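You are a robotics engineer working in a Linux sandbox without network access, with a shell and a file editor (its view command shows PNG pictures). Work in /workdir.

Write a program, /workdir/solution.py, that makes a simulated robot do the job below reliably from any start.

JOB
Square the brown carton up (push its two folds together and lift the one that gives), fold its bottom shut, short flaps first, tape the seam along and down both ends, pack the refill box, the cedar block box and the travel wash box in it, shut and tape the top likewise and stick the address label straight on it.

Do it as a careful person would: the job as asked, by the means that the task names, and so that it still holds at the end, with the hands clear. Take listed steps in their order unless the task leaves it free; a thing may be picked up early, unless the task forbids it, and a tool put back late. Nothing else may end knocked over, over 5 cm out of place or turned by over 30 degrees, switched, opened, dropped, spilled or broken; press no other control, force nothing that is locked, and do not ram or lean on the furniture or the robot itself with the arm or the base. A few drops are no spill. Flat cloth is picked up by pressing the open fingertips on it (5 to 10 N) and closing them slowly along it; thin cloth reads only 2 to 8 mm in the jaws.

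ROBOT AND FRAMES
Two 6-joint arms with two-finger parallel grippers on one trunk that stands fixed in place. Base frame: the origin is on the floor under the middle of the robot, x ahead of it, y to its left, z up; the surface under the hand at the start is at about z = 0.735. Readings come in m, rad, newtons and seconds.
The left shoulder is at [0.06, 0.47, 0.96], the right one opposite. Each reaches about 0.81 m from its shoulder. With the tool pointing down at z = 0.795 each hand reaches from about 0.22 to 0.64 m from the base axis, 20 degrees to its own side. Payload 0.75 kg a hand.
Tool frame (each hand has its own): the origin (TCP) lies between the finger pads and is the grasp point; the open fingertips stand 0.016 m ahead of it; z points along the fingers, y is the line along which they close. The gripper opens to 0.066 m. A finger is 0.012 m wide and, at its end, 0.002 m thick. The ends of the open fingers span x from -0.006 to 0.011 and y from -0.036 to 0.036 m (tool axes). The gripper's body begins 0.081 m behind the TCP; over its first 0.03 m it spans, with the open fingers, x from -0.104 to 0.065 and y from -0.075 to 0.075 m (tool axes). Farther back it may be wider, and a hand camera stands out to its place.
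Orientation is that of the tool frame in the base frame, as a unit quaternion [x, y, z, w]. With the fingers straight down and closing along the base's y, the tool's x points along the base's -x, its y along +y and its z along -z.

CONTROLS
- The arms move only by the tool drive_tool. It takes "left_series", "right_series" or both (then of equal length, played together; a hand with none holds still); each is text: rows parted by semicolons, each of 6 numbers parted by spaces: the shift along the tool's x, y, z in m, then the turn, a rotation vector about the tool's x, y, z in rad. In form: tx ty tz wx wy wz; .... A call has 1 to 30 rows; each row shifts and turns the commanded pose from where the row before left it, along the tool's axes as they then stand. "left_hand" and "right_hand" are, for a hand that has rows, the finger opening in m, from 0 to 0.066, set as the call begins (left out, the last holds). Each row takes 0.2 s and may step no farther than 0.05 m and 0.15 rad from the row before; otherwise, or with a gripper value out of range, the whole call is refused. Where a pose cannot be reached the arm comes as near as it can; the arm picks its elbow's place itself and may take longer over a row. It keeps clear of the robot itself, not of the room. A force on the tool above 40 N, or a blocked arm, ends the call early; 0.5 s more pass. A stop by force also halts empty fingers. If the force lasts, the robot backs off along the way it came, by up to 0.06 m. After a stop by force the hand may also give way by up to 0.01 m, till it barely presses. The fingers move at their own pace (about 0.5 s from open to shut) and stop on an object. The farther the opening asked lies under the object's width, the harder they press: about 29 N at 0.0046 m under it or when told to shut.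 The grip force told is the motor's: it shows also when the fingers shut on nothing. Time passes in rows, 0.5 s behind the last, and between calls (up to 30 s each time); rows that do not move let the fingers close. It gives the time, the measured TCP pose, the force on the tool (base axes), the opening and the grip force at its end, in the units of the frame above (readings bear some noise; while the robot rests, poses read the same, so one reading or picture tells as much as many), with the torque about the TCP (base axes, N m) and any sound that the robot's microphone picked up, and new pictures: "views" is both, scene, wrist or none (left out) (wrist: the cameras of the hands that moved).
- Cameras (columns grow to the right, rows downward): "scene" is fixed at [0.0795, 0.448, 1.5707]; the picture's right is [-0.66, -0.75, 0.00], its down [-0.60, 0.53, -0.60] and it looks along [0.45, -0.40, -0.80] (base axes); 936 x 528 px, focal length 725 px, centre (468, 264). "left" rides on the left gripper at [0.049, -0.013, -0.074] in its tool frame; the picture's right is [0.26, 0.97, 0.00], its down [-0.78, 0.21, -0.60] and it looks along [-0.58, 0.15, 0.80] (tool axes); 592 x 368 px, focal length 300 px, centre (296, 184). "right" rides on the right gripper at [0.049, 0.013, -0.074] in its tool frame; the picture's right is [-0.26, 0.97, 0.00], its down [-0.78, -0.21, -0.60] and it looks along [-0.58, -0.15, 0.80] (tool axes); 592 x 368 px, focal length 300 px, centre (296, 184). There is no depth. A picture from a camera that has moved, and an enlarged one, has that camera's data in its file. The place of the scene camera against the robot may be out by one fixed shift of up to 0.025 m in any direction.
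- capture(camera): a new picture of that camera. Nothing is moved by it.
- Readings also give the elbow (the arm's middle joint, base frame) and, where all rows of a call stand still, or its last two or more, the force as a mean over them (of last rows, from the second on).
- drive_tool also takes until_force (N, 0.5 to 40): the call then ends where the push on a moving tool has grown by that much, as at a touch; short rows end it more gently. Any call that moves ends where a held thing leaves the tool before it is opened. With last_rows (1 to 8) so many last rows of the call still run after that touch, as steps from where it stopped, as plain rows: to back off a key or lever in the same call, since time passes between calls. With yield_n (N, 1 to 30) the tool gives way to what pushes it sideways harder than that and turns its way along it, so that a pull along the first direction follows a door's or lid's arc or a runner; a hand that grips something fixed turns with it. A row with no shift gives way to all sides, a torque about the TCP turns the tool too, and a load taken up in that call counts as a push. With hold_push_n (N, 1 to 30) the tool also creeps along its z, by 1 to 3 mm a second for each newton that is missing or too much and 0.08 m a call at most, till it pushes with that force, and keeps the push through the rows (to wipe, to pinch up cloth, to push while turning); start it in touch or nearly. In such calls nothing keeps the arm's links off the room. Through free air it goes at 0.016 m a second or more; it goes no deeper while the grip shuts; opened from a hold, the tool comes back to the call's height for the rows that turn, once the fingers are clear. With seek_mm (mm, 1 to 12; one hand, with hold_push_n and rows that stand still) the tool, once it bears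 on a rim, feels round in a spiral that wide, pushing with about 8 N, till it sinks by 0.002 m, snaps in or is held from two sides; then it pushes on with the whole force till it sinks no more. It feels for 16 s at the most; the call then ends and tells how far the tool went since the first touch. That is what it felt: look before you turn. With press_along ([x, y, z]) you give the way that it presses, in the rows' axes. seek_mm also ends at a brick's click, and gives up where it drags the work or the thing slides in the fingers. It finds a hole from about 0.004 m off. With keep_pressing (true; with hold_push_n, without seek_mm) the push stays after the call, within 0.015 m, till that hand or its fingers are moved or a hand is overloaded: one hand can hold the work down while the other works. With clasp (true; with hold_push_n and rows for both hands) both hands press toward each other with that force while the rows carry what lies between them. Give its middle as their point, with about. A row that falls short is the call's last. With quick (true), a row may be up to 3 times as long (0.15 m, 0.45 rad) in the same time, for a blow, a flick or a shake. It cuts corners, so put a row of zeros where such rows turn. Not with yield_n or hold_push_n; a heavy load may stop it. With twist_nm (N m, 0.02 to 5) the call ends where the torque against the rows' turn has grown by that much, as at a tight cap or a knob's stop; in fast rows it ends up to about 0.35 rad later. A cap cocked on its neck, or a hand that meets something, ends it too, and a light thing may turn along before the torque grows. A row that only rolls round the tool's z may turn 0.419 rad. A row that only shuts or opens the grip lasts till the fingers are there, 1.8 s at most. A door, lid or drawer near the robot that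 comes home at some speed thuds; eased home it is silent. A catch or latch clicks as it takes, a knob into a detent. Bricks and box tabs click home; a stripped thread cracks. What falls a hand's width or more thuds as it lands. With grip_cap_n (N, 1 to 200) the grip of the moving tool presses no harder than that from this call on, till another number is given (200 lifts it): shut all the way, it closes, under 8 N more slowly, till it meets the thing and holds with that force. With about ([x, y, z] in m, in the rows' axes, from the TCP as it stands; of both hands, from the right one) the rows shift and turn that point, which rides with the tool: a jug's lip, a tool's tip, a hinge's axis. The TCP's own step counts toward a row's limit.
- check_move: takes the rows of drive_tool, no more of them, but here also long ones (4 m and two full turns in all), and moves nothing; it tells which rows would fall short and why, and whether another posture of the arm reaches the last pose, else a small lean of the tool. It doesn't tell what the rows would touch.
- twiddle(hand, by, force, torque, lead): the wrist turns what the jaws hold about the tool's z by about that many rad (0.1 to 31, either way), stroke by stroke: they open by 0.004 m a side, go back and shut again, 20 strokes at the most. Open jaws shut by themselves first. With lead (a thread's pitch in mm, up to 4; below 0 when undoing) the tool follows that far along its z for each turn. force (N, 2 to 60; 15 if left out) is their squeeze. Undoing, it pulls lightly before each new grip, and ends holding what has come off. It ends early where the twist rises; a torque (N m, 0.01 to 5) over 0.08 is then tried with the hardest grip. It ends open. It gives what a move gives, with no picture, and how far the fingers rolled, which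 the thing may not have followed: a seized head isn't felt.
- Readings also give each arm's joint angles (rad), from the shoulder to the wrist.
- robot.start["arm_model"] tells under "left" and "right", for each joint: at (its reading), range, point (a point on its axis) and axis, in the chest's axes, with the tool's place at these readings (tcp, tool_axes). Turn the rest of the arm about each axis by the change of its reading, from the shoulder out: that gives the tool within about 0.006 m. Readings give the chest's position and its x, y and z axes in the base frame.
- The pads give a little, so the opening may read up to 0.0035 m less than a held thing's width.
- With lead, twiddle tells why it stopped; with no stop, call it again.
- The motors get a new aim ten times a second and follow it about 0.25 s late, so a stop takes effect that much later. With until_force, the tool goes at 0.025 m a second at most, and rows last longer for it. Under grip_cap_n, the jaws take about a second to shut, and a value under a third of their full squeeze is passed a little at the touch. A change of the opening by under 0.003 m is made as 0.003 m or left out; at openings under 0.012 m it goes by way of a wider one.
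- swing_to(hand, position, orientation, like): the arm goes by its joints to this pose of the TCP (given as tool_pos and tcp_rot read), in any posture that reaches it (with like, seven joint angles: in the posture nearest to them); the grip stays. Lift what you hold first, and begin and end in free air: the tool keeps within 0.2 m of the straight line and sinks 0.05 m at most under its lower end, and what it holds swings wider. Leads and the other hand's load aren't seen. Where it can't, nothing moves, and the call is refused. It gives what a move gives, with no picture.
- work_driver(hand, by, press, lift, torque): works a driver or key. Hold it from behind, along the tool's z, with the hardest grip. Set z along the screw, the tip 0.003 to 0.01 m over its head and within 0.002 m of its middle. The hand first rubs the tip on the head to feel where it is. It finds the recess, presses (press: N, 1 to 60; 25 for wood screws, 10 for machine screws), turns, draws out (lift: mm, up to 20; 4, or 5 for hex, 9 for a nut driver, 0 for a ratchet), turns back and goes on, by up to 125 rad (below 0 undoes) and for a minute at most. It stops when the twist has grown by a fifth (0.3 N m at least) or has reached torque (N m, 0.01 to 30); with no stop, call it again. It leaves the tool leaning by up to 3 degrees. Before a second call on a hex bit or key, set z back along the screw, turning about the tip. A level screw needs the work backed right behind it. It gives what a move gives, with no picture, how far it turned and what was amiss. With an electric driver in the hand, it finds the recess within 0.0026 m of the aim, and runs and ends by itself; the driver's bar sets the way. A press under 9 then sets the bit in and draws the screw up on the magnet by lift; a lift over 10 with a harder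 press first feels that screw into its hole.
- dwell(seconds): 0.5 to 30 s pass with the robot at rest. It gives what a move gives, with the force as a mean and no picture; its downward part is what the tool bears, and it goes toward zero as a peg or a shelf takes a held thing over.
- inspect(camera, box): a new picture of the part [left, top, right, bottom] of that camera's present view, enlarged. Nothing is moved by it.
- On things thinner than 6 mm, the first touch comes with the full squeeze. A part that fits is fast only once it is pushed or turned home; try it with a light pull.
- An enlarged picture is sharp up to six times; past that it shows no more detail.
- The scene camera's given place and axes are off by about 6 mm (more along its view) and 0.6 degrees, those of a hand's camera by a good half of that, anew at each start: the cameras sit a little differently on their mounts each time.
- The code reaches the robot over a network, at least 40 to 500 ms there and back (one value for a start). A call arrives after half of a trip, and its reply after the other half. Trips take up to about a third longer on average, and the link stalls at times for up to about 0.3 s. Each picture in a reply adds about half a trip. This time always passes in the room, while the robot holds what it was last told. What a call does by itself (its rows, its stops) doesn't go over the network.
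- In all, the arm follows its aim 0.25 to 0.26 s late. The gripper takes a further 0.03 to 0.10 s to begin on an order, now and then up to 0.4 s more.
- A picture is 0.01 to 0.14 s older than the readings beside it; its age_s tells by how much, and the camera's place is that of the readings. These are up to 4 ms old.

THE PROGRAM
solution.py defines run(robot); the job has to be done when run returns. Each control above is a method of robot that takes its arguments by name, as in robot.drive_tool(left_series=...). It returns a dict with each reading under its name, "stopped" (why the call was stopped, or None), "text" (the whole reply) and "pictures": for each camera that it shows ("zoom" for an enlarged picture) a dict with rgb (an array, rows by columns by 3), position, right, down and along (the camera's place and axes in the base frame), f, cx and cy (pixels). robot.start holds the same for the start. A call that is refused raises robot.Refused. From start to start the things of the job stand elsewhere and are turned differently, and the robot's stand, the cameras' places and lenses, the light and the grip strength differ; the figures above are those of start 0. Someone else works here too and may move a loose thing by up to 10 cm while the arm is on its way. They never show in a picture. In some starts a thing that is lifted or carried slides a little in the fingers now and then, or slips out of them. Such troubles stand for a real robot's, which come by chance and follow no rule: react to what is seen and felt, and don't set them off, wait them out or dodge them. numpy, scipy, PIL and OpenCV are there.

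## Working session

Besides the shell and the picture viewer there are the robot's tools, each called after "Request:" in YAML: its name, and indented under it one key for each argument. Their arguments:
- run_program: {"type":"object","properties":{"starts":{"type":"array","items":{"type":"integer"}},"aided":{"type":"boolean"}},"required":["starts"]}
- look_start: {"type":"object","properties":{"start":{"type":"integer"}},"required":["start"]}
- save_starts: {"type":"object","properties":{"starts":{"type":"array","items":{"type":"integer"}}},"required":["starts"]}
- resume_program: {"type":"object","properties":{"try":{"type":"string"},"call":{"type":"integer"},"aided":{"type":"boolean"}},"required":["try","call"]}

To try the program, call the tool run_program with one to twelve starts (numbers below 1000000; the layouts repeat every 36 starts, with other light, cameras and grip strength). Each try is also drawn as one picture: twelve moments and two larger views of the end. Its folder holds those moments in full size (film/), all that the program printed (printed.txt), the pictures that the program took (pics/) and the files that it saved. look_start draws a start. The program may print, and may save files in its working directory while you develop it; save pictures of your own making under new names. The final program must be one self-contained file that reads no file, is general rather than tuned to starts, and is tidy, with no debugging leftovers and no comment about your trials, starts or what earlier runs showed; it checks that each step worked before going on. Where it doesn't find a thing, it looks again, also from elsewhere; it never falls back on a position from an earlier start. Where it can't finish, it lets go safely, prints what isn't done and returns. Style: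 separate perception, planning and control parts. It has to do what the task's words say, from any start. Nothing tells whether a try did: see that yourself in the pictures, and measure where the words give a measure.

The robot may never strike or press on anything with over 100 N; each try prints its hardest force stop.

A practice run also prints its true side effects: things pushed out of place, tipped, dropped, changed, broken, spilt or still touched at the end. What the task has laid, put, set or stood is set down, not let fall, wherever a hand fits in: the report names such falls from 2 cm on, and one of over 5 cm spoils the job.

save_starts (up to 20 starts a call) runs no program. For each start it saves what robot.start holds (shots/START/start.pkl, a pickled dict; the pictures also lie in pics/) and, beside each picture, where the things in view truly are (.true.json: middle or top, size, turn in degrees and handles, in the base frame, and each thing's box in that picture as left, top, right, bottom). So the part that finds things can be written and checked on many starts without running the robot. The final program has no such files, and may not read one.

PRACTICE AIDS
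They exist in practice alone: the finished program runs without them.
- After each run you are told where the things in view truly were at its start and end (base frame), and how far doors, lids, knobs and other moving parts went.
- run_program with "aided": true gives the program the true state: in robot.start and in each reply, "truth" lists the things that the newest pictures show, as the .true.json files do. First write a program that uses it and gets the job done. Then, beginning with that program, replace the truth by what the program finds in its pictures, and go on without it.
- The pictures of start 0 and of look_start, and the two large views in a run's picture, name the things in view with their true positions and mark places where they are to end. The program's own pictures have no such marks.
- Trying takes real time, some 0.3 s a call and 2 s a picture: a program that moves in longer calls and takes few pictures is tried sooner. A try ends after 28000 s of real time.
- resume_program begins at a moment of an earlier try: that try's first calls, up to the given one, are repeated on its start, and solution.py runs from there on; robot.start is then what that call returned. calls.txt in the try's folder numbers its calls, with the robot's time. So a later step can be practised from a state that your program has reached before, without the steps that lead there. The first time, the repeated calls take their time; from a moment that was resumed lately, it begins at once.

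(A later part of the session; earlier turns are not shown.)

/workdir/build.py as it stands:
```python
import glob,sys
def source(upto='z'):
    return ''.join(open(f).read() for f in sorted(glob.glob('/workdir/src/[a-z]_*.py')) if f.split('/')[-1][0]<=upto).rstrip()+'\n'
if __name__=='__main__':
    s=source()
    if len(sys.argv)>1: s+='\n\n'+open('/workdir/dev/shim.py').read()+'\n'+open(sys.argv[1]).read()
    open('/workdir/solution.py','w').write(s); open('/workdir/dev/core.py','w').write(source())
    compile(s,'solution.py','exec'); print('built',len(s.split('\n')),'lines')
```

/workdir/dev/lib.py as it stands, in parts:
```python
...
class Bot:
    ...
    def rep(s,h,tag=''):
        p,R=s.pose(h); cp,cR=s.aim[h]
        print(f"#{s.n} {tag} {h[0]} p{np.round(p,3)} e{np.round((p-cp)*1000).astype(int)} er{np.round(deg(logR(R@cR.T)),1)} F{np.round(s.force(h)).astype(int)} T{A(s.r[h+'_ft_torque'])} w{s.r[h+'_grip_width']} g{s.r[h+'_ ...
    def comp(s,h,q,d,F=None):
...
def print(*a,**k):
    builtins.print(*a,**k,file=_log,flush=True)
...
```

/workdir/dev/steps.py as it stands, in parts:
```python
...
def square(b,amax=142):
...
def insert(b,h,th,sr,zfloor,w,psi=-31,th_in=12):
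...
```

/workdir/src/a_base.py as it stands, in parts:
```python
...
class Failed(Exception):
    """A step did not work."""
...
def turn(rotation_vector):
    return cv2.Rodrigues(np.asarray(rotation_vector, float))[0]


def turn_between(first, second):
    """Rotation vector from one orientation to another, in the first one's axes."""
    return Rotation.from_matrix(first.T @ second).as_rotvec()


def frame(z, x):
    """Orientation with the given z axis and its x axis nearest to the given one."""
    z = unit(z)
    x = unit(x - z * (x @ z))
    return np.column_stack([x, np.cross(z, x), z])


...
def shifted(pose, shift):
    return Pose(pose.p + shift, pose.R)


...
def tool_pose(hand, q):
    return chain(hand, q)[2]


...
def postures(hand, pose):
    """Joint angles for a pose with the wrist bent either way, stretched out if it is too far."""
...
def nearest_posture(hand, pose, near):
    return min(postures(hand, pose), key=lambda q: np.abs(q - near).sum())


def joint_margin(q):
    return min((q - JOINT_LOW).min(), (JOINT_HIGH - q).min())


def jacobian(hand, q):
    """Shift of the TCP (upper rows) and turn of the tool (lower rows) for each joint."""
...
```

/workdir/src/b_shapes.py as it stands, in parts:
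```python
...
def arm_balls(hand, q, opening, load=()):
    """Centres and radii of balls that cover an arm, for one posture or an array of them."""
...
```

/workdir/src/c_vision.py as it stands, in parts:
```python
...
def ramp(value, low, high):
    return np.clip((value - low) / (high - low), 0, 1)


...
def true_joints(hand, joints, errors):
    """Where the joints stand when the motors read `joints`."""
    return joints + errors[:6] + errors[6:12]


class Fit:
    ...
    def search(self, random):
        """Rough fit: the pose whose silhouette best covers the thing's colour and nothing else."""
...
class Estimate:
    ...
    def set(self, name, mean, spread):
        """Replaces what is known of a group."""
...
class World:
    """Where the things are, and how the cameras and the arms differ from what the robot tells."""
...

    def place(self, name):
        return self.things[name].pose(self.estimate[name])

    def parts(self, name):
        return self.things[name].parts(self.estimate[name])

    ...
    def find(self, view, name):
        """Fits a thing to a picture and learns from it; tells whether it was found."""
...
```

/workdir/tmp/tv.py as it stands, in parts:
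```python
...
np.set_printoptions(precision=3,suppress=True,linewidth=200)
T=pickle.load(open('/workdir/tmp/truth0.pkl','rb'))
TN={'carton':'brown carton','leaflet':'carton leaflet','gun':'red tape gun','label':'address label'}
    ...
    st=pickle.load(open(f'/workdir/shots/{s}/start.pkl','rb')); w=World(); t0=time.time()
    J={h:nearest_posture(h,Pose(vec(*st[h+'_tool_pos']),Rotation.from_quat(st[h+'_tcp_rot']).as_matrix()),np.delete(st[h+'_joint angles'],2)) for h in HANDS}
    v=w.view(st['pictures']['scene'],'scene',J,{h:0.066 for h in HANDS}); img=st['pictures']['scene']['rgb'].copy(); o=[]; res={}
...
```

View /workdir/tmp/s1.png

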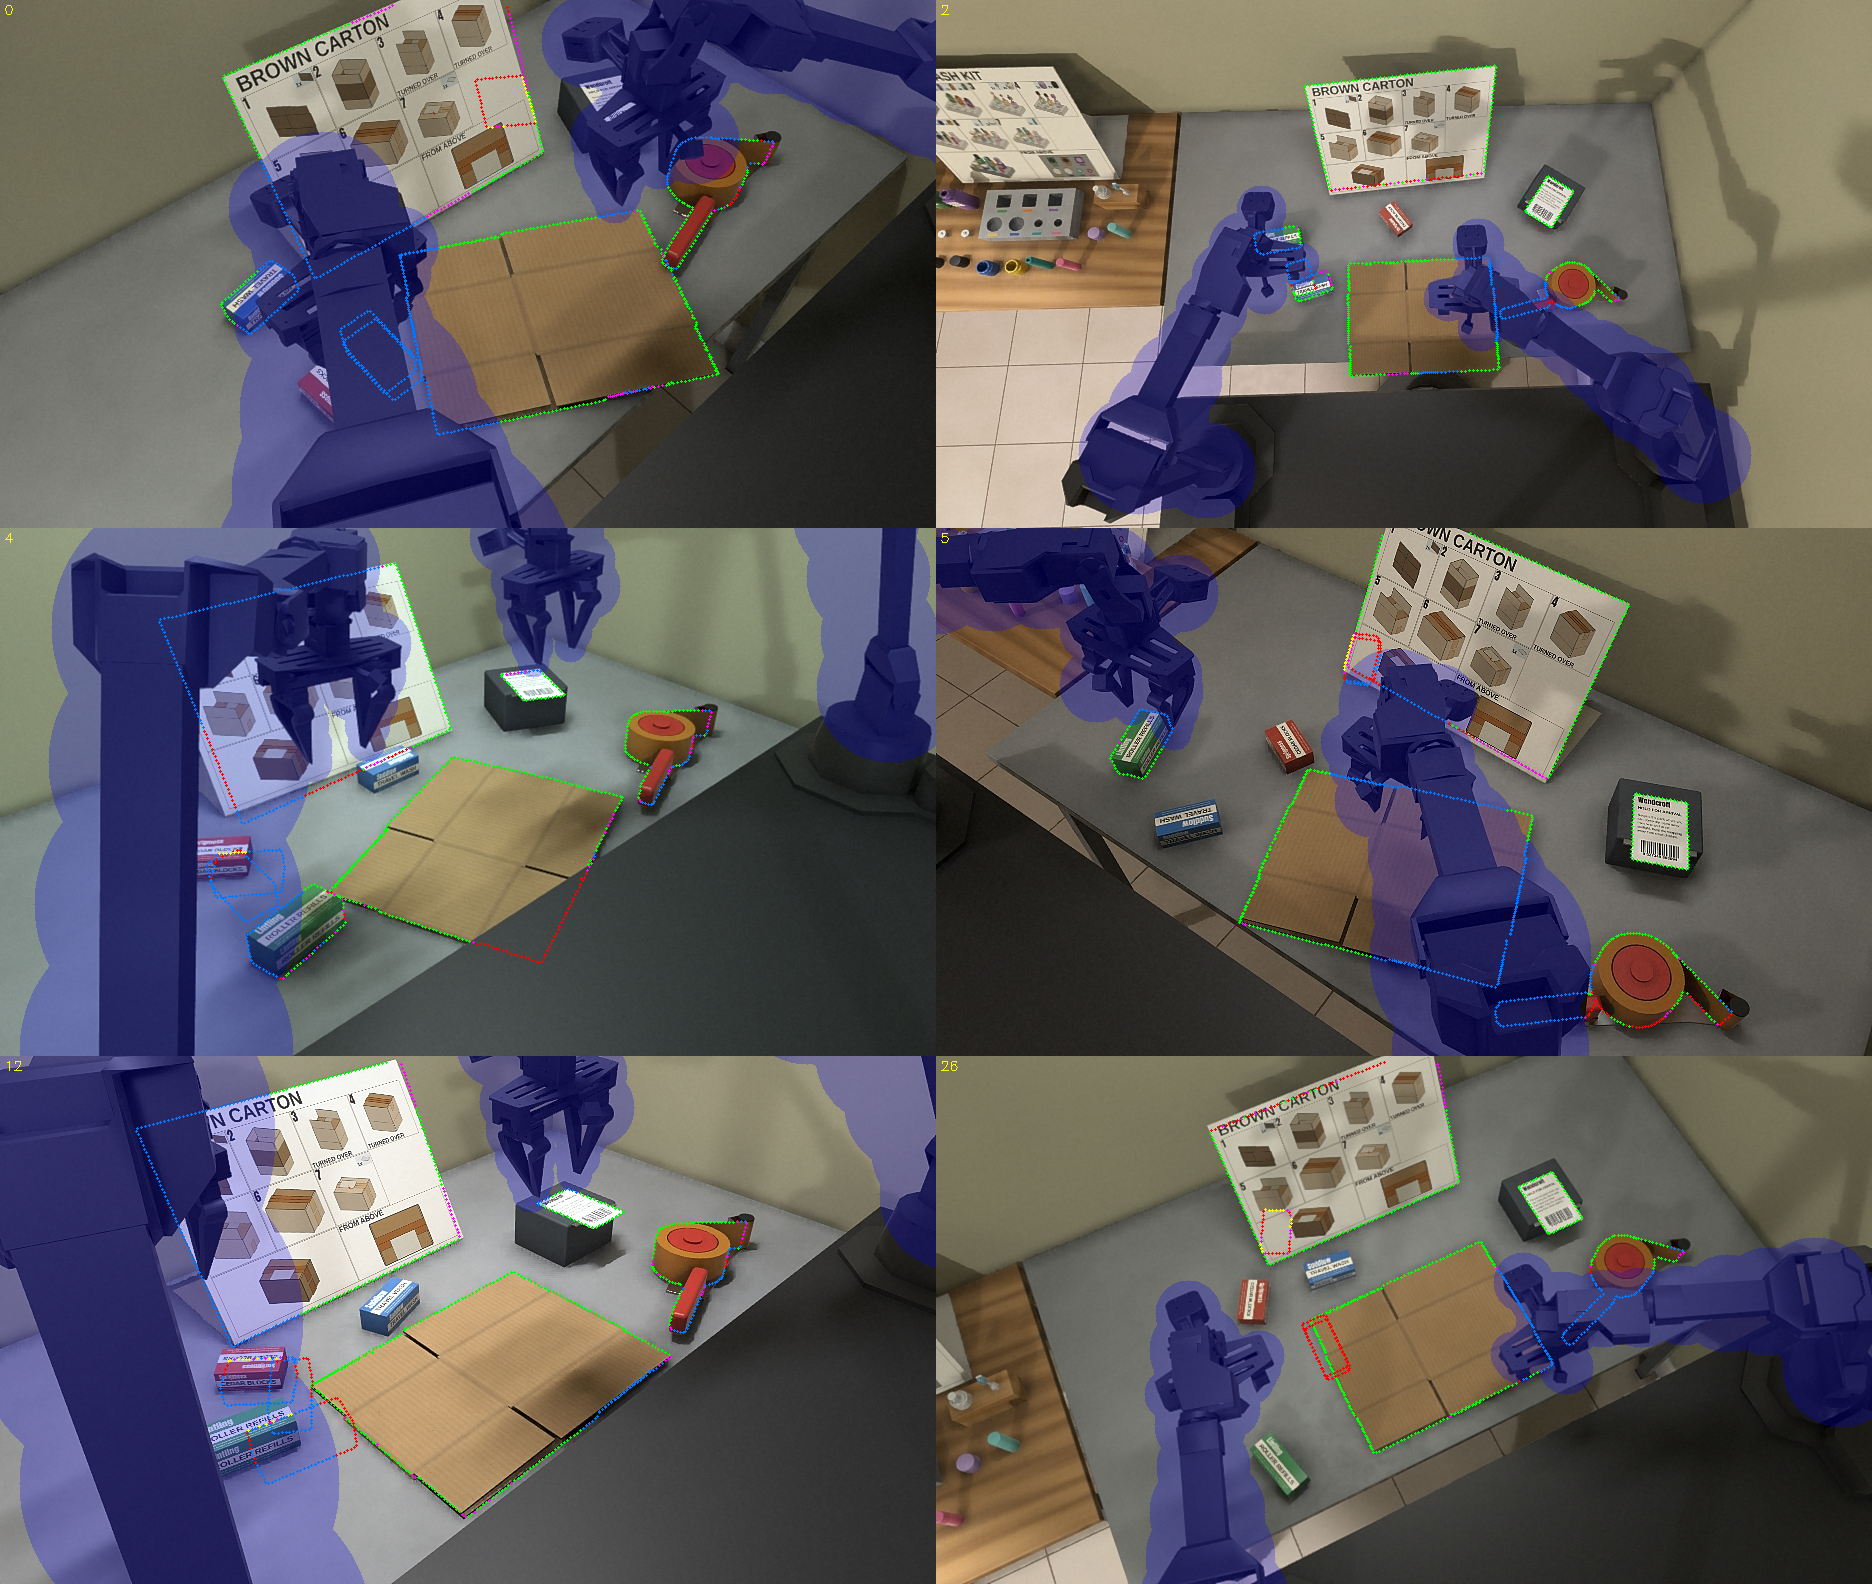

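```bash
cd /workdir/src && cat > d_plan.py <<'E'
# ----------------------------------------------------------------------------
# Planning: free ways for the arms, and places to look from
# ----------------------------------------------------------------------------
Obstacle = namedtuple("Obstacle", "pose low high")
BASE_FRAME = Pose(np.zeros(3), np.eye(3))
FURNITURE = [Obstacle(BASE_FRAME, vec(-2, -2, 0), vec(2, 2, TABLE)),
             Obstacle(BASE_FRAME, vec(-2, -2, 0), vec(0.17, 2, 0.82)),
             Obstacle(BASE_FRAME, vec(-2, -2, 0), vec(2, -0.7, 3))]
JOINT_COST = vec(1.5, 1.5, 1.2, 0.6, 0.8, 0.4)
HAND_CAMERA = {hand: Pose(vec(0.049, 0.013 * side, -0.074),
                          frame(vec(-0.58, -0.15 * side, 0.8), vec(-0.26 * side, 0.97, 0)))
               for hand, side in MIRROR.items()}


def joint_line(start, end, step):
    count = int(np.abs((end - start) * JOINT_COST).max() / step) + 1
    return np.linspace(start, end, count + 1)


class Planner:
    def __init__(self, world, arms):
        self.world, self.arms = world, arms
        self.random = np.random.default_rng(2)

    def obstacles(self, ignore):
        found = list(FURNITURE)
        for name in self.world.known.difference(ignore):
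            pose = self.world.place(name)
            local = (np.vstack(self.world.parts(name)) - pose.p) @ pose.R
            if name == "label":
                found.append(Obstacle(pose, vec(-0.04, -0.06, 0), vec(0.088, 0.06, LABEL_HEIGHT)))
            if name == "leaflet":
                face = Pose(pose.p + pose.R @ local[0] - pose.R[:, 0] * local[0, 0],
                            pose.R @ frame(local[1] - local[0], X))
                found.append(Obstacle(face, vec(-0.21, 0, 0), vec(0.21, 0.3, 0.297)))
            else:
                found.append(Obstacle(pose, local.min(0), local.max(0)))
        return found

    def clearance(self, hand, joints, ignore=(), alone=False):
        """Least distance of an arm, and of what it holds, from everything else, for each posture."""
        arm = self.arms[hand]
        centres, radii = arm_balls(hand, np.atleast_2d(joints), arm.opening, arm.held)
        centres, radii = centres[:, 2:], radii[2:]
        gaps = []
        for pose, low, high in self.obstacles(ignore):
            local = (centres - pose.p) @ pose.R
            outside = np.maximum(low - local, local - high)
            gaps.append(np.linalg.norm(np.maximum(outside, 0), axis=-1) + np.minimum(outside.max(-1), 0))
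        column = np.linalg.norm(centres - SHOULDER[hand] + 0.06 * Z, axis=-1) - 0.1
        gaps.append(np.where(np.arange(len(radii)) > 7, column, 1))
        if not alone:
            other = self.arms[HANDS[1 - HANDS.index(hand)]]
            others, sizes = arm_balls(other.hand, other.joints, other.opening, other.held)
            gaps.append((np.linalg.norm(centres[:, :, None] - others, axis=-1) - sizes).min(-1) - 0.01)
        return (np.min(gaps, 0) - radii).min(-1)

    def route(self, hand, start, end, ignore=(), margin=0.035):
        """Postures between which the arm may move by its joints, the last one being `end`."""
        ends = np.array([start, end])
        tight = self.clearance(hand, ends, ignore) - 0.004

        def free(first, second):
            line = joint_line(first, second, 0.05)
            away = np.abs((line[:, None] - ends) * JOINT_COST).max(-1)
            needed = np.minimum((tight + 0.06 * away).min(1), margin)
            return (self.clearance(hand, line, ignore) > needed).all()

        def length(*stops):
            return np.linalg.norm(np.diff(stops, axis=0) * JOINT_COST, axis=1).sum()

        if free(start, end):
            return [end]
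        for spread in (0.3, 0.5, 0.8):
            share = np.clip(self.random.uniform(-0.3, 1.3, (600, 1)), 0, 1)
            vias = start + share * (end - start) + self.random.normal(0, spread, (600, 6)) * (
                self.random.uniform(0.3, 1, (600, 1)))
            vias = np.clip(vias, JOINT_LOW + 0.3, JOINT_HIGH - 0.3)
            if min(start[4], end[4]) > 0:
                vias[:, 4] = np.maximum(vias[:, 4], 0.25)
            vias = sorted(vias[self.clearance(hand, vias, ignore) > margin],
                          key=lambda via: length(start, via, end))[:150]
            firsts, lasts = [], []
            for via in vias:
                reached, leads = free(start, via), free(via, end)
                if reached and leads:
                    return [via, end]
                firsts += [via] * reached
                lasts += [via] * leads
            for first, last in sorted(((a, b) for a in firsts[:12] for b in lasts[:12]),
                                      key=lambda pair: length(start, *pair, end)):
                if free(first, last):
                    return [first, last, end]
        raise Failed(f"there is no free way for the {hand} arm")

    def viewpoint(self, hand, points, near, distance=0.3, loose=1.0):
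        """A free posture, as like `near` as may be, in which the hand's camera shows the points."""
        mount = HAND_CAMERA[hand]

        def cost(joints):
            tool = tool_pose(hand, joints)
            local = ((points - tool.p[:, None]) @ tool.R - mount.p) @ mount.R
            depth = np.maximum(local[..., 2], 0.02)
            across, down = local[..., 0] / depth, local[..., 1] / depth
            beyond = (np.maximum(np.abs(across) - 0.8, 0) + np.maximum(-down - 0.5, 0)
                      + np.maximum(down + 0.15 - 0.35 * ramp(-np.abs(across), -0.4, -0.2), 0))
            return (12 * np.minimum(beyond, 1.5).mean(1) + 3 * np.log(depth.mean(1) / distance) ** 2
                    + np.square((joints - near) * JOINT_COST).sum(1) / loose
                    + 300 * np.maximum(0.045 - self.clearance(hand, joints), 0)
                    + 20 * np.maximum(0.3 - joints[:, 4] * np.sign(near[4]), 0))

        best = near[None]
        for spread in np.geomspace(0.6, 0.04, 9):
            tried = best[self.random.integers(len(best), size=250)] + self.random.normal(0, spread, (250, 6))
            tried = np.clip(np.vstack([best, tried]), JOINT_LOW + vec(0.15, 0.15, 0.4, 0.15, 0.15, 0.15),
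                            JOINT_HIGH - 0.15)
            best = tried[np.argsort(cost(tried))[:15]]
        return best[0]


E
cat > e_control.py <<'E'
# ----------------------------------------------------------------------------
# Control: soft arms that follow paths and press with a wanted force
# ----------------------------------------------------------------------------
JOINT_STIFFNESS = vec(78, 400, 160, 80, 110, 20)
JOINT_LAG = vec(4.5, 12.5, 8, 2.8, 2.2, 4.5) * 1e-3
Payload = namedtuple("Payload", "weight centre contact")
NO_PAYLOAD = Payload(0, np.zeros(3), np.zeros(3))


def between(first, second, share):
    return Pose(first.p + share * (second.p - first.p),
                first.R @ turn(share * turn_between(first.R, second.R)))


def step_count(first, second, shift, angle):
    return max(1, int(np.ceil(max(np.linalg.norm(second.p - first.p) / shift,
                                  np.linalg.norm(turn_between(first.R, second.R)) / angle) - 1e-6)))


class Arm:
    """What one arm was told and what it reads. Poses and `joints` are true ones, not the motors'."""

    def __init__(self, hand, world, reading):
        self.hand, self.world = hand, world
        self.read(reading)
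        self.goal = self.motors
        self.command = None
        self.in_step = False
        self.way, self.trim = np.zeros(6), np.zeros(6)
        self.force, self.payload, self.held = NO_FORCE, NO_PAYLOAD, ()

    def read(self, reading):
        hand = self.hand
        pose = Pose(vec(*reading[hand + "_tool_pos"]),
                    Rotation.from_quat(reading[hand + "_tcp_rot"]).as_matrix())
        self.motors = nearest_posture(hand, pose, np.delete(reading[hand + "_joint angles"], 2))
        self.opening = reading[hand + "_grip_width"]
        self.squeeze = reading[hand + "_grasp_force"]
        self.felt = vec(*reading[hand + "_wrist_force"])

    @property
    def joints(self):
        return self.world.true_joints(self.hand, self.motors)

    @property
    def aimed_joints(self):
        return self.world.true_joints(self.hand, self.goal)

    @property
    def pose(self):
        return tool_pose(self.hand, self.joints)

    @property
    def aim(self):
        return tool_pose(self.hand, self.aimed_joints)

    @property
    def tips(self):
        return self.pose.p + FINGERTIP * self.pose.R[:, 2]

    def motors_for(self, joints):
        return 2 * joints - self.world.true_joints(self.hand, joints)

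    def command_for(self, goal, way, force):
        """The pose to command so that the arm, with its sag and friction, gets to the goal and presses."""
        rotation = tool_pose(self.hand, goal).R
        weight, centre, contact = self.payload
        load = np.r_[force + weight * Z,
                     np.cross(rotation @ contact, force) + np.cross(rotation @ centre, weight * Z)]
        stretch = UPPER_ARM * np.sin(goal[1] + UPPER_ARM_BEND) + FOREARM * np.sin(goal[1] + goal[2])
        sag = vec(0, 0.015 + 0.052 * (stretch - 0.45), 0.008, 0, 0.004, 0)
        joints = goal + JOINT_LAG * way - sag + self.trim + jacobian(self.hand, goal).T @ load / JOINT_STIFFNESS
        return tool_pose(self.hand, np.clip(joints, JOINT_LOW + vec(0.01, 0.01, 0.19, 0.01, 0.01, 0.01),
                                            JOINT_HIGH - 0.01))

    def plan(self, goals, force):
        """Goal, way of the joints and command for each row, while the force goes to the given one."""
        rows, last, way = [], self.goal, self.way
        for count, goal in enumerate(goals, 1):
            way = np.clip(way + np.clip((goal - last) / 0.002, -1, 1), -1, 1)
            pressing = self.force + (force - self.force) * count / len(goals)
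            rows.append((goal, way, self.command_for(goal, way, pressing)))
            last = goal
        return rows

    def stopped(self, on_line=None):
        """Takes up that the robot has set the command back to about where the tool is."""
        self.goal, self.way, self.force, self.in_step = self.motors, np.zeros(6), NO_FORCE, False
        measured = tool_pose(self.hand, self.motors)
        if on_line is None:
            self.command = between(measured, self.command_for(self.motors, self.way, NO_FORCE), 0.5)
        else:
            first, second = on_line
            line = second.p - first.p
            self.command = Pose(first.p + line * ((measured.p - first.p) @ line) / (line @ line + 1e-10), second.R)


class Control:
    def __init__(self, robot, world):
        self.robot, self.world = robot, world
        self.arms = {hand: Arm(hand, world, robot.start) for hand in HANDS}
        self.planner = Planner(world, self.arms)
        self.sounds = []

    def call(self, tool, **arguments):
        reply = getattr(self.robot, tool)(**arguments)
        if "left_tool_pos" in reply:
            for arm in self.arms.values():
                arm.read(reply)
        for line in re.findall(r"heard: (.*)", reply["text"]):
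            self.sounds += line.split(", ")
        return reply

    def view(self, picture, camera):
        return self.world.view(picture, camera, {hand: arm.motors for hand, arm in self.arms.items()},
                               {hand: arm.opening for hand, arm in self.arms.items()})

    def capture(self, camera):
        return self.view(self.call("capture", camera=camera)["pictures"][camera], camera)

    def get_in_step(self, hand):
        """Gives the arm an absolute command, so that the rows after it start from a known pose."""
        arm = self.arms[hand]
        arm.command = arm.command_for(arm.goal, arm.way, NO_FORCE)
        self.call("swing_to", hand=hand, position=arm.command.p.tolist(),
                  orientation=Rotation.from_matrix(arm.command.R).as_quat().tolist(),
                  like=np.insert(arm.goal, 2, 0).tolist())
        arm.in_step = True

    def play(self, goals, grip=None, force=None, **options):
        """Runs the arms through equally many sets of motor angles. Tells whether they got to the end."""
        arms = [self.arms[hand] for hand in goals]
        grip, force = grip or {}, force or {}
        plans = [arm.plan(goals[arm.hand], force.get(arm.hand, arm.force)) for arm in arms]
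        rows = [[(arm.goal, arm.way, arm.command) for arm in arms]]
        for row in zip(*plans):
            last = rows[-1]
            count = max(step_count(old[2], new[2], 0.048, 0.145) for old, new in zip(last, row))
            rows += [[(new[0], new[1], between(old[2], new[2], part / count)) for old, new in zip(last, row)]
                     for part in range(1, count + 1)]
        for arm in arms:
            arm.force = force.get(arm.hand, arm.force)
        for start in range(0, len(rows) - 1, 30):
            chunk = rows[start:start + 31]
            for index, arm in enumerate(arms):
                poses = [row[index][2] for row in chunk]
                options[arm.hand + "_series"] = "; ".join(
                    " ".join(f"{value:.6f}" for value in np.r_[(new.p - old.p) @ old.R, turn_between(old.R, new.R)])
                    for old, new in zip(poses, poses[1:]))
                if arm.hand in grip:
                    options[arm.hand + "_hand"] = grip[arm.hand]
                arm.goal, arm.way, arm.command = chunk[-1][index]
            reply = self.call("drive_tool", views="none", **options)
            halt = reply["stopped"] or ""
            short = [arm for arm in arms if f"{arm.hand} hand out of reach" in reply["text"]]
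            for index, arm in enumerate(arms):
                if "row's line" in halt:
                    row = int(re.search(r"row (\d+)", halt).group(1))
                    arm.stopped((chunk[row - 1][index][2], chunk[row][index][2]))
                elif halt or arm in short:
                    arm.stopped()
            if halt or short:
                return False
        return True

    def move_both(self, paths, speed=0.03, turning=0.12, hold=0, **options):
        """Moves the tools along straight lines through their poses; speeds are in m and rad per row."""
        paths = {hand: [self.arms[hand].aim] + ([path] if isinstance(path, Pose) else list(path))
                 for hand, path in paths.items()}
        joints = {hand: [self.arms[hand].aimed_joints] for hand in paths}
        for leg in range(len(next(iter(paths.values()))) - 1):
            count = max(step_count(*path[leg:leg + 2], speed, turning) for path in paths.values())
            for hand, path in paths.items():
                for part in range(1, count + 1):
                    pose = between(*path[leg:leg + 2], part / count)
                    joints[hand].append(nearest_posture(hand, pose, joints[hand][-1]))
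        goals = {hand: [self.arms[hand].motors_for(q) for q in series[1:] + series[-1:] * hold]
                 for hand, series in joints.items()}
        return self.play(goals, **options)

    def move(self, hand, path, grip=None, force=None, **options):
        return self.move_both({hand: path}, grip=None if grip is None else {hand: grip},
                              force=None if force is None else {hand: force}, **options)

    def shift(self, hand, shift, **options):
        return self.move(hand, shifted(self.arms[hand].aim, shift), **options)

    def stay(self, hands, rows, **options):
        """Keeps the aim while the grip or the force changes."""
        return self.play({hand: [self.arms[hand].goal] * rows for hand in hands}, **options)

    def grip(self, hand, opening, rows=4):
        self.stay([hand], rows, grip={hand: opening})
        return self.arms[hand].opening

    def settle(self, *hands, tolerance=0.0015):
        """Trims the command until the tools, in free air, are where they are aimed."""
        for _ in range(2):
            arms = [arm for arm in map(self.arms.get, hands) if np.linalg.norm(arm.pose.p - arm.aim.p) > tolerance]
            for arm in arms:
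                error = arm.goal - arm.motors
                error[np.abs(error) < 0.002] = 0
                arm.trim = arm.trim + np.clip(error * np.where(error * arm.way > 0, 0.9, 0.6), -0.03, 0.03)
                arm.way = np.where(error, np.sign(error), arm.way)
            if arms:
                self.stay([arm.hand for arm in arms], 1)

    def travel(self, hand, target, grip=None, ignore=(), flipped=False):
        """Goes round everything to a pose or to true joint angles."""
        arm = self.arms[hand]
        end = postures(hand, target)[flipped] if isinstance(target, Pose) else target
        if joint_margin(end) < 0:
            raise Failed(f"the {hand} arm cannot take the pose it needs")
        for _ in range(3):
            if not arm.in_step:
                self.get_in_step(hand)
            stops = [arm.aimed_joints] + self.planner.route(hand, arm.aimed_joints, end, ignore)
            line = np.vstack([joint_line(a, b, 0.01)[1:] for a, b in zip(stops, stops[1:])])
            poses, picked = tool_pose(hand, np.vstack([stops[0], line])), [0]
            for index in range(1, len(line)):
                last = picked[-1]
                if (np.linalg.norm(poses.p[index] - poses.p[last]) > 0.033
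                        or np.vdot(poses.R[index], poses.R[last]) < 1 + 2 * np.cos(0.115)
                        or np.abs(line[index] - line[last]).max() > 0.13):
                    picked.append(index)
            goals = [arm.motors_for(line[index - 1]) for index in picked[1:] + [len(line)]]
            arm.trim = np.zeros(6)
            arrived = self.play({hand: goals}, None if grip is None else {hand: grip}, {hand: NO_FORCE})
            if arrived and np.abs(arm.motors - arm.goal).max() < 0.3:
                return
            arm.stopped()
        raise Failed(f"the {hand} arm did not get where it was sent")


E
python3 - <<'E'
import re
s=open('c_vision.py').read()
s=s.replace('''    def place(self, name):''','''    def true_joints(self, hand, motors):
        return true_joints(hand, motors, np.r_[self.estimate[hand][6:], np.zeros(6)])

    def place(self, name):''')
open('c_vision.py','w').write(s)
E
cat > /workdir/dev/shim.py <<'E'
# ---- development only ----
import builtins, pickle, os, sys, time
sys.path.insert(0,'/workdir/dev')
np.set_printoptions(precision=4,suppress=True,linewidth=220)
_log=open('log.txt','w') if 'runs' in os.getcwd() else None
def log(*a): builtins.print(*a,file=_log,flush=True)
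class Spy:
    def __init__(s,robot,n=0):
        s.robot=robot; s.start=robot.start; s.Refused=robot.Refused; s.n=n; s.truth={}; s.t=0; s.take(robot.start)
    def take(s,r):
        s.t=r.get('time',s.t)
        for t in r.get('truth') or []: s.truth[t['name'].replace('brown carton','c')]=dict(t,at=s.n)
    def __getattr__(s,name):
        if name.startswith('__'): raise AttributeError(name)
        def f(**k):
            r=getattr(s.robot,name)(**k); s.n+=1; s.take(r)
            if r.get('stopped') and 'was asked' not in r['stopped']: log('   STOP',s.n,r['stopped'][:110])
            for l in r['text'].split('\n'):
                if 'reach' in l or ('heard' in l and 'rip' not in l): log('   !!',s.n,l[:200])
            return r
        return f
E
cat > /workdir/tmp/x1.py <<'E'
def run(robot):
    spy=Spy(robot); w=World(); c=Control(spy,w); data=[]; rng=np.random.default_rng(5)
    T=spy.truth
    DOWN=frame(-Z,-X)
    TN={'carton':'c','leaflet':'carton leaflet','gun':'red tape gun','label':'address label'}
    def grab(cam):
        r=c.call('capture',camera=cam); data.append(dict(cam=cam,pic=r['pictures'][cam],J={h:a.motors for h,a in c.arms.items()},O={h:a.opening for h,a in c.arms.items()},way={h:a.way for h,a in c.arms.items()},n=spy.n)); return r
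    v=c.view(robot.start['pictures']['scene'],'scene')
    for n in ('carton','leaflet'): w.find(v,n)
    w.known.add('leaflet')
    park={'left':Pose(vec(0.27,0.6,1.08),DOWN),'right':Pose(vec(0.26,-0.55,1.10),DOWN)}
    for h in ('right','left'): c.travel(h,park[h])
    grab('scene')
    for n in w.things:
        t=T.get(TN.get(n,n))
        if t:
            e=w.estimate[n].copy(); e[:2]=t['centre'][:2]; e[2]=np.radians(t['yaw']+90*(n=='label')); w.estimate.set(n,e,np.full(len(e),0.002)); w.known.add(n)
    pts=np.vstack(w.parts('carton'))[::5]
    for h in HANDS:
        for i in range(22):
            near=postures(h,Pose(vec(0.4,-0.15*MIRROR[h],1.0),DOWN))[0]+rng.normal(0,1,6)*vec(0.3,0.3,0.4,0.9,0.5,1.6)
            near=np.clip(near,JOINT_LOW+0.3,JOINT_HIGH-0.3); near[4]=max(near[4],0.3)
            q=c.planner.viewpoint(h,pts,near,distance=rng.uniform(0.28,0.42),loose=2)
            try: c.travel(h,q,grip=0.066 if i%2 else 0.0)
            except Failed as e: log(e); continue
            c.stay([h],1); grab(h); log(h,spy.n,q,c.arms[h].motors-c.arms[h].goal)
        c.travel(h,park[h])
    grab('scene')
    pickle.dump((data,T),open('data.pkl','wb')); log('time',spy.t)
E
cd /workdir; python3 build.py tmp/x1.py; cat > dev/fake.py <<'E'
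"""kinematic dry run of solution.py: python3 dev/fake.py START"""
import sys,pickle,numpy as np,time
sys.path.insert(0,'/workdir'); import solution as S
from scipy.spatial.transform import Rotation as Rot
class Fake:
    class Refused(Exception): pass
    def __init__(s,n):
        s.start=pickle.load(open(f'/workdir/shots/{n}/start.pkl','rb')); s.r=dict(s.start); s.t=0
        s.start['truth']=list(pickle.load(open('/workdir/tmp/truth0.pkl','rb'))[n].values())
        s.P={h:S.Pose(np.array(s.r[h+'_tool_pos']),Rot.from_quat(s.r[h+'_tcp_rot']).as_matrix()) for h in S.HANDS}
    def put(s,h,P,near=None):
        s.P[h]=P; q=S.nearest_posture(h,P,np.delete(s.r[h+'_joint angles'] if near is None else near,2))
        s.r[h+'_tool_pos']=P.p.tolist(); s.r[h+'_tcp_rot']=Rot.from_matrix(P.R).as_quat().tolist(); s.r[h+'_joint angles']=np.insert(q,2,0).tolist()
    def out(s): return dict(s.r,text='',stopped=None,time=s.t)
    def swing_to(s,hand,position,orientation,like): s.put(hand,S.Pose(np.array(position),Rot.from_quat(orientation).as_matrix()),like); s.t+=1.6; return s.out()
    def drive_tool(s,**k):
        for h in S.HANDS:
            if h+'_series' in k:
                rows=[np.array(r.split(),float) for r in k[h+'_series'].split(';')]; assert len(rows)<=30
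                for r in rows:
                    assert np.linalg.norm(r[:3])<=0.05 and np.linalg.norm(r[3:])<=0.15
                    P=s.P[h]; s.put(h,S.Pose(P.p+P.R@r[:3],P.R@S.turn(r[3:])))
            if h+'_hand' in k: s.r[h+'_grip_width']=k[h+'_hand']
        s.t+=0.2*len(rows)+0.5; return s.out()
    def capture(s,camera): return s.out()
    def dwell(s,seconds): return s.out()
if __name__=='__main__':
    t=time.time(); S.run(Fake(int(sys.argv[1]))); print('cpu',time.time()-t)
E
cd tmp && python3 ../dev/fake.py 3 | cut -c1-120 | tail -30
```

```text
built 1036 lines
left 58 [ 0.8947  0.3647  0.9971 -0.0066  1.1169  2.872 ] [-0.0045 -0.0278 -0.     -0.0028 -0.0062  0.0045]
left 62 [ 0.5942  0.7102  0.8128  0.1981  1.5462 -1.2987] [-0.0045 -0.0072 -0.0161  0.0028 -0.0018 -0.0045]
left 65 [0.911  0.5242 1.0093 0.2287 1.4349 0.7944] [ 0.0045 -0.0302 -0.      0.0028 -0.0062  0.0045]
left 68 [0.3895 0.3346 1.65   1.1418 0.8707 1.6945] [-0.0045 -0.0264 -0.0001  0.0028 -0.0062  0.0045]
left 72 [ 0.3285  0.6845  1.4762  0.8961  1.1122 -2.1356] [-0.0045 -0.0043 -0.0161 -0.0028 -0.0018 -0.0045]
left 75 [ 1.0717  0.1276  1.9975 -0.0718  0.5621  0.7109] [ 0.0045 -0.0224 -0.     -0.0028 -0.0062  0.0045]
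right 79 [ 1.0565  0.2813  1.3478 -0.6394  1.3594 -1.6311] [ 0.0045 -0.002  -0.016  -0.0028 -0.0062 -0.0045]
right 82 [ 1.3766  0.7107  1.015  -0.962   1.6252 -1.513 ] [ 0.0045 -0.007  -0.016  -0.0028 -0.0018  0.0045]
right 86 [-0.1354  0.5894  1.3667  0.6915  1.2801  2.8742] [-0.0045 -0.0298  0.      0.0028 -0.0062  0.0045]
right 89 [0.7055 0.2262 1.4482 0.2811 1.3843 0.4256] [ 0.0045 -0.0261  0.     -0.0028 -0.0018 -0.0045]
right 92 [0.6292 0.3276 1.0545 0.3969 1.7387 0.4435] [-0.0045 -0.0024 -0.016   0.0028 -0.0018  0.0045]
right 95 [ 1.2196  0.5355  1.0787 -0.2108  1.5787  0.9059] [ 0.0045 -0.0053  0.     -0.0028 -0.0062  0.0045]
right 98 [ 0.5459  0.3641  1.1703 -0.0311  1.2403 -2.3793] [-0.0045 -0.0281  0.      0.0028 -0.0062 -0.0045]
right 101 [0.6541 0.6023 0.6049 0.385  2.0087 0.4736] [ 0.0045 -0.0051 -0.016   0.0028 -0.0018  0.0045]
right 104 [ 1.4531  0.6596  1.1811 -0.4816  1.5215  1.1512] [ 0.0045 -0.0062  0.     -0.0028 -0.0062  0.0045]
right 107 [0.1833 0.45   1.0054 0.8239 1.636  1.6017] [-0.0045 -0.0292 -0.016   0.0028 -0.0018  0.0045]
right 111 [ 0.6533  0.7686  0.435  -0.1717  1.7374 -2.1883] [ 0.0045 -0.0067 -0.016  -0.0028 -0.0018 -0.0045]
right 114 [ 1.2121  0.601   1.0905 -0.2957  1.5286  1.3535] [ 0.0045 -0.031  -0.     -0.0028 -0.0062  0.0045]
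right 117 [0.6964 0.391  1.1859 0.2044 1.6419 0.7446] [-0.0045 -0.0285 -0.      0.0028 -0.0018 -0.0045]
right 120 [ 0.3699  0.0848  1.5993  0.0769  1.074  -2.1379] [-0.0045 -0.024  -0.     -0.0028 -0.0062 -0.0045]
right 124 [0.5694 0.448  0.825  0.105  1.43   2.8694] [ 0.0045 -0.0035 -0.016   0.0028 -0.0018  0.0045]
right 127 [ 1.141   0.6244  0.9815 -0.163   1.6409  0.7184] [ 0.0045 -0.0063 -0.     -0.0028 -0.0018 -0.0045]
right 130 [0.9898 0.4874 0.6071 0.0603 1.7182 2.1646] [-0.0045 -0.028  -0.016   0.0028 -0.0018  0.0045]
right 133 [ 1.3341  0.5217  1.1487 -0.3283  1.5429  1.0221] [ 0.0045 -0.0051 -0.     -0.0028 -0.0062 -0.0045]
right 136 [ 0.215   0.6005  1.0845  0.3537  1.3726 -2.4604] [-0.0045 -0.006  -0.016   0.0028 -0.0062 -0.0045]
right 139 [ 0.6324  0.3084  1.2587  0.2211  1.6417 -0.0186] [ 0.0045 -0.0274 -0.     -0.0028 -0.0018  0.0045]
right 142 [0.4923 0.1453 1.5698 0.1278 0.8834 2.904 ] [-0.0045 -0.0249 -0.     -0.0028 -0.0062  0.0045]
right 145 [ 1.1308  0.4362  1.2798 -0.2225  1.4535  1.2435] [ 0.0045 -0.0039 -0.016  -0.0028 -0.0018 -0.0045]
time 238.69999999999982
cpu 6.638822317123413
```

Request:
run_program:
  starts: [3,12,21,30]
  aided: true

```text
start 3: the program ran to its end; ended at 290 s after 147 calls; force stops 0; side effects: none; picture: runs/077_start3/film.png
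truly, at the start (base frame, m): brown carton middle [0.467, -0.033, 0.737], turned -88.0 degrees; refill box middle [0.303, 0.239, 0.755], turned 87.0 degrees; brown carton inside top [0.407, -0.036, 0.813], turned -88.0 degrees; cedar block box middle [0.451, 0.149, 0.75], turned -60.0 degrees; travel wash box middle [0.451, 0.295, 0.752], turned 74.0 degrees; address label middle [0.555, -0.4, 0.81], turned -96.0 degrees; brown carton back bottom flap middle [0.369, -0.187, 0.746], turned to 0.0 degrees (shut 90.0, open 0.0); brown carton front bottom flap middle [0.363, -0.037, 0.737], turned to 0.0 degrees (shut 90.0, open 0.0); brown carton left bottom flap middle [0.366, -0.002, 0.743], turned to 0.0 degrees (shut 90.0, open 0.0); brown carton back wall middle [0.473, -0.183, 0.746], turned to 178.0 degrees (shut 90.0, open 0.0); brown carton left wall middle [0.466, 0.002, 0.743], turned to 2.0 degrees (shut 90.0, open 0.0); brown carton back top flap middle [0.576, -0.179, 0.746], turned to 0.0 degrees (shut 90.0, open 0.0); brown carton front top flap middle [0.571, -0.03, 0.737], turned to 0.0 degrees (shut 90.0, open 0.0); brown carton left top flap middle [0.565, 0.005, 0.743], turned to 0.0 degrees (shut 90.0, open 0.0)
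truly, at the end (base frame, m): brown carton middle [0.467, -0.033, 0.737], turned -88.0 degrees; refill box middle [0.303, 0.239, 0.755], turned 87.0 degrees; brown carton inside top [0.407, -0.036, 0.813], turned -88.0 degrees; cedar block box middle [0.451, 0.149, 0.75], turned -60.0 degrees; travel wash box middle [0.451, 0.295, 0.752], turned 74.0 degrees; address label middle [0.555, -0.4, 0.81], turned -96.0 degrees; red tape gun middle [0.386, -0.456, 0.764], turned -72.0 degrees
truly, parts that move: brown carton back bottom flap turns from 90 (shut) to 0 (open) degrees: 0 at the start, 0 to 0 on the way, 0 at the end; brown carton front bottom flap turns from 90 (shut) to 0 (open) degrees: 0 at the start, 0 to 0 on the way, 0 at the end; brown carton left bottom flap turns from 90 (shut) to 0 (open) degrees: 0 at the start, 0 to 0 on the way, 0 at the end; brown carton back wall turns from 90 (shut) to 0 (open) degrees: 178 at the start, 178 to 178 on the way, 178 at the end; brown carton left wall turns from 90 (shut) to 0 (open) degrees: 2 at the start, 2 to 2 on the way, 2 at the end; brown carton back top flap turns from 90 (shut) to 0 (open) degrees: 0 at the start, 0 to 0 on the way, 0 at the end; brown carton front top flap turns from 90 (shut) to 0 (open) degrees: 0 at the start, 0 to 0 on the way, 0 at the end; brown carton left top flap turns from 90 (shut) to 0 (open) degrees: 0 at the start, 0 to 0 on the way, 0 at the end

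start 12: the program ran to its end; ended at 308 s after 147 calls; force stops 0; side effects: none; picture: runs/077_start12/film.png
truly, at the start (base frame, m): brown carton middle [0.385, 0.07, 0.737], turned -90.0 degrees; refill box middle [0.483, 0.286, 0.755], turned -103.0 degrees; brown carton inside top [0.325, 0.07, 0.813], turned -90.0 degrees; cedar block box middle [0.595, 0.218, 0.75], turned 50.0 degrees; travel wash box middle [0.579, 0.007, 0.752], turned -69.0 degrees; address label middle [0.515, -0.325, 0.81], turned -90.0 degrees; brown carton back wall middle [0.385, -0.08, 0.746], turned to 178.0 degrees (shut 90.0, open 0.0); brown carton back bottom flap middle [0.281, -0.08, 0.746], turned to 0.0 degrees (shut 90.0, open 0.0); brown carton back top flap middle [0.489, -0.08, 0.746], turned to 0.0 degrees (shut 90.0, open 0.0); brown carton front bottom flap middle [0.281, 0.07, 0.737], turned to 0.0 degrees (shut 90.0, open 0.0); brown carton left wall middle [0.385, 0.105, 0.743], turned to 2.0 degrees (shut 90.0, open 0.0); brown carton left bottom flap middle [0.285, 0.105, 0.743], turned to 0.0 degrees (shut 90.0, open 0.0); brown carton front top flap middle [0.489, 0.07, 0.737], turned to 0.0 degrees (shut 90.0, open 0.0); brown carton left top flap middle [0.485, 0.105, 0.743], turned to 0.0 degrees (shut 90.0, open 0.0); label feeder middle [0.541, -0.325, 0.772], turned -90.0 degrees; red tape gun middle [0.333, -0.366, 0.764], turned -70.0 degrees
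truly, at the end (base frame, m): refill box middle [0.483, 0.286, 0.755], turned -103.0 degrees; brown carton inside top [0.325, 0.07, 0.813], turned -90.0 degrees; cedar block box middle [0.595, 0.218, 0.75], turned 50.0 degrees; travel wash box middle [0.579, 0.007, 0.752], turned -69.0 degrees; address label middle [0.515, -0.325, 0.81], turned -90.0 degrees; red tape gun middle [0.333, -0.366, 0.764], turned -70.0 degrees
truly, parts that move: brown carton back wall turns from 90 (shut) to 0 (open) degrees: 178 at the start, 178 to 178 on the way, 178 at the end; brown carton back bottom flap turns from 90 (shut) to 0 (open) degrees: 0 at the start, 0 to 0 on the way, 0 at the end; brown carton back top flap turns from 90 (shut) to 0 (open) degrees: 0 at the start, 0 to 0 on the way, 0 at the end; brown carton front bottom flap turns from 90 (shut) to 0 (open) degrees: 0 at the start, 0 to 0 on the way, 0 at the end; brown carton left wall turns from 90 (shut) to 0 (open) degrees: 2 at the start, 2 to 2 on the way, 2 at the end; brown carton left bottom flap turns from 90 (shut) to 0 (open) degrees: 0 at the start, 0 to 0 on the way, 0 at the end; brown carton front top flap turns from 90 (shut) to 0 (open) degrees: 0 at the start, 0 to 0 on the way, 0 at the end; brown carton left top flap turns from 90 (shut) to 0 (open) degrees: 0 at the start, 0 to 0 on the way, 0 at the end

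start 21: the program ran to its end; ended at 286 s after 148 calls; force stops 0; side effects: none; picture: runs/077_start21/film.png
truly, at the start (base frame, m): brown carton middle [0.424, -0.007, 0.737], turned -104.0 degrees; refill box middle [0.33, 0.354, 0.755], turned 114.0 degrees; brown carton inside top [0.366, 0.007, 0.813], turned -104.0 degrees; travel wash box middle [0.513, 0.255, 0.752], turned -119.0 degrees; address label middle [0.607, -0.374, 0.81], turned -115.0 degrees; brown carton back bottom flap middle [0.286, -0.127, 0.746], turned to 0.0 degrees (shut 90.0, open 0.0); brown carton back wall middle [0.387, -0.153, 0.746], turned to 178.0 degrees (shut 90.0, open 0.0); brown carton front bottom flap middle [0.323, 0.018, 0.737], turned to 0.0 degrees (shut 90.0, open 0.0); brown carton left bottom flap middle [0.335, 0.051, 0.743], turned to 0.0 degrees (shut 90.0, open 0.0); brown carton left wall middle [0.432, 0.027, 0.743], turned to 2.0 degrees (shut 90.0, open 0.0); brown carton back top flap middle [0.488, -0.178, 0.746], turned to 0.0 degrees (shut 90.0, open 0.0); brown carton front top flap middle [0.524, -0.032, 0.737], turned to 0.0 degrees (shut 90.0, open 0.0); brown carton left top flap middle [0.529, 0.003, 0.743], turned to 0.0 degrees (shut 90.0, open 0.0); red tape gun middle [0.391, -0.456, 0.764], turned -74.0 degrees
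truly, at the end (base frame, m): brown carton middle [0.424, -0.007, 0.737], turned -104.0 degrees; refill box middle [0.33, 0.354, 0.755], turned 114.0 degrees; brown carton inside top [0.366, 0.007, 0.813], turned -104.0 degrees; cedar block box middle [0.405, 0.22, 0.75], turned -76.0 degrees; travel wash box middle [0.513, 0.255, 0.752], turned -119.0 degrees; address label middle [0.607, -0.374, 0.81], turned -115.0 degrees; red tape gun middle [0.391, -0.456, 0.764], turned -74.0 degrees
truly, parts that move: brown carton back bottom flap turns from 90 (shut) to 0 (open) degrees: 0 at the start, 0 to 0 on the way, 0 at the end; brown carton back wall turns from 90 (shut) to 0 (open) degrees: 178 at the start, 178 to 178 on the way, 178 at the end; brown carton front bottom flap turns from 90 (shut) to 0 (open) degrees: 0 at the start, 0 to 0 on the way, 0 at the end; brown carton left bottom flap turns from 90 (shut) to 0 (open) degrees: 0 at the start, 0 to 0 on the way, 0 at the end; brown carton left wall turns from 90 (shut) to 0 (open) degrees: 2 at the start, 2 to 2 on the way, 2 at the end; brown carton back top flap turns from 90 (shut) to 0 (open) degrees: 0 at the start, 0 to 0 on the way, 0 at the end; brown carton front top flap turns from 90 (shut) to 0 (open) degrees: 0 at the start, 0 to 0 on the way, 0 at the end; brown carton left top flap turns from 90 (shut) to 0 (open) degrees: 0 at the start, 0 to 0 on the way, 0 at the end

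start 30: the program ran to its end; ended at 336 s after 149 calls; force stops 0; side effects: none; picture: runs/077_start30/film.png
truly, at the start (base frame, m): brown carton middle [0.448, -0.07, 0.737], turned -94.0 degrees; refill box middle [0.333, 0.125, 0.755], turned 147.0 degrees; brown carton inside top [0.388, -0.066, 0.813], turned -94.0 degrees; cedar block box middle [0.357, 0.241, 0.75], turned 106.0 degrees; travel wash box middle [0.544, 0.11, 0.752], turned 121.0 degrees; address label middle [0.573, -0.459, 0.81], turned -94.0 degrees; brown carton left bottom flap middle [0.351, -0.028, 0.743], turned to 0.0 degrees (shut 90.0, open 0.0); brown carton back bottom flap middle [0.334, -0.213, 0.746], turned to 0.0 degrees (shut 90.0, open 0.0); brown carton front bottom flap middle [0.344, -0.063, 0.737], turned to 0.0 degrees (shut 90.0, open 0.0); brown carton left wall middle [0.45, -0.035, 0.743], turned to 2.0 degrees (shut 90.0, open 0.0); brown carton back wall middle [0.437, -0.22, 0.746], turned to 178.0 degrees (shut 90.0, open 0.0); brown carton left top flap middle [0.55, -0.042, 0.743], turned to 0.0 degrees (shut 90.0, open 0.0); brown carton back top flap middle [0.541, -0.227, 0.746], turned to 0.0 degrees (shut 90.0, open 0.0); brown carton front top flap middle [0.551, -0.077, 0.737], turned to 0.0 degrees (shut 90.0, open 0.0)
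truly, at the end (base frame, m): brown carton middle [0.448, -0.07, 0.737], turned -94.0 degrees; refill box middle [0.333, 0.125, 0.755], turned 147.0 degrees; brown carton inside top [0.388, -0.066, 0.813], turned -94.0 degrees; cedar block box middle [0.357, 0.241, 0.75], turned 106.0 degrees; travel wash box middle [0.544, 0.11, 0.752], turned 121.0 degrees; address label middle [0.573, -0.459, 0.81], turned -94.0 degrees; red tape gun middle [0.4, -0.459, 0.764], turned -67.0 degrees
truly, parts that move: brown carton left bottom flap turns from 90 (shut) to 0 (open) degrees: 0 at the start, 0 to 0 on the way, 0 at the end; brown carton back bottom flap turns from 90 (shut) to 0 (open) degrees: 0 at the start, 0 to 0 on the way, 0 at the end; brown carton front bottom flap turns from 90 (shut) to 0 (open) degrees: 0 at the start, 0 to 0 on the way, 0 at the end; brown carton left wall turns from 90 (shut) to 0 (open) degrees: 2 at the start, 2 to 2 on the way, 2 at the end; brown carton back wall turns from 90 (shut) to 0 (open) degrees: 178 at the start, 178 to 178 on the way, 178 at the end; brown carton left top flap turns from 90 (shut) to 0 (open) degrees: 0 at the start, 0 to 0 on the way, 0 at the end; brown carton back top flap turns from 90 (shut) to 0 (open) degrees: 0 at the start, 0 to 0 on the way, 0 at the end; brown carton front top flap turns from 90 (shut) to 0 (open) degrees: 0 at the start, 0 to 0 on the way, 0 at the end
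```

```bash
cd /workdir; ls -d runs/* | tail -4; for d in $(ls -d runs/* | tail -4); do grep -v "^left\|^right" $d/log.txt; done; head -8 $(ls -d runs/* | tail -1)/log.txt; ls -la --time-style=full-iso $(ls -d runs/* | tail -4 | sed 's|$|/log.txt|')
```

```text
runs/077_start12
runs/077_start21
runs/077_start3
runs/077_start30
time 307.4
time 286.0
time 289.5
time 335.1
left 8 [0.7147 0.3231 1.3548 0.4692 1.3562 0.3732] [ 0.0044  0.0026  0.0084 -0.0005 -0.0082 -0.0035]
left 11 [ 0.4527  0.4066  1.7143  0.6675  0.9063 -1.7197] [ 0.0012  0.0049  0.0069  0.001  -0.0096 -0.0027]
left 14 [ 0.8749  0.1991  1.5613 -0.0247  1.1019 -1.0281] [ 0.0002 -0.0092  0.0131  0.0007 -0.0022 -0.0012]
left 17 [ 0.736   0.4035  1.1327  0.0455  1.4583 -1.212 ] [0.0011 0.0005 0.0063 0.0005 0.001  0.001 ]
left 20 [0.7567 0.6623 0.8426 0.478  1.5791 0.5486] [-0.0004 -0.0022  0.0078 -0.004  -0.01   -0.0051]
left 23 [0.6771 0.4235 1.0371 0.3593 1.0425 2.8875] [ 0.002   0.0057  0.0021 -0.0023 -0.0008  0.0002]
left 27 [ 0.4403  0.776   1.1527  0.6889  1.1954 -1.8546] [ 0.0023  0.0016  0.0073 -0.0031 -0.0079 -0.0009]
left 30 [0.6308 0.5748 0.8779 0.6636 1.6546 0.5081] [-0.0007 -0.0046  0.0103 -0.0076 -0.0062  0.0005]
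-rw-r--r-- 1 agent agent 4661 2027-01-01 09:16:49.311403455 +0000 runs/077_start12/log.txt
-rw-r--r-- 1 agent agent 4673 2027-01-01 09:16:46.883403352 +0000 runs/077_start21/log.txt
-rw-r--r-- 1 agent agent 4691 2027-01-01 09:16:46.923403354 +0000 runs/077_start3/log.txt
-rw-r--r-- 1 agent agent 4673 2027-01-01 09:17:01.883403985 +0000 runs/077_start30/log.txt
```

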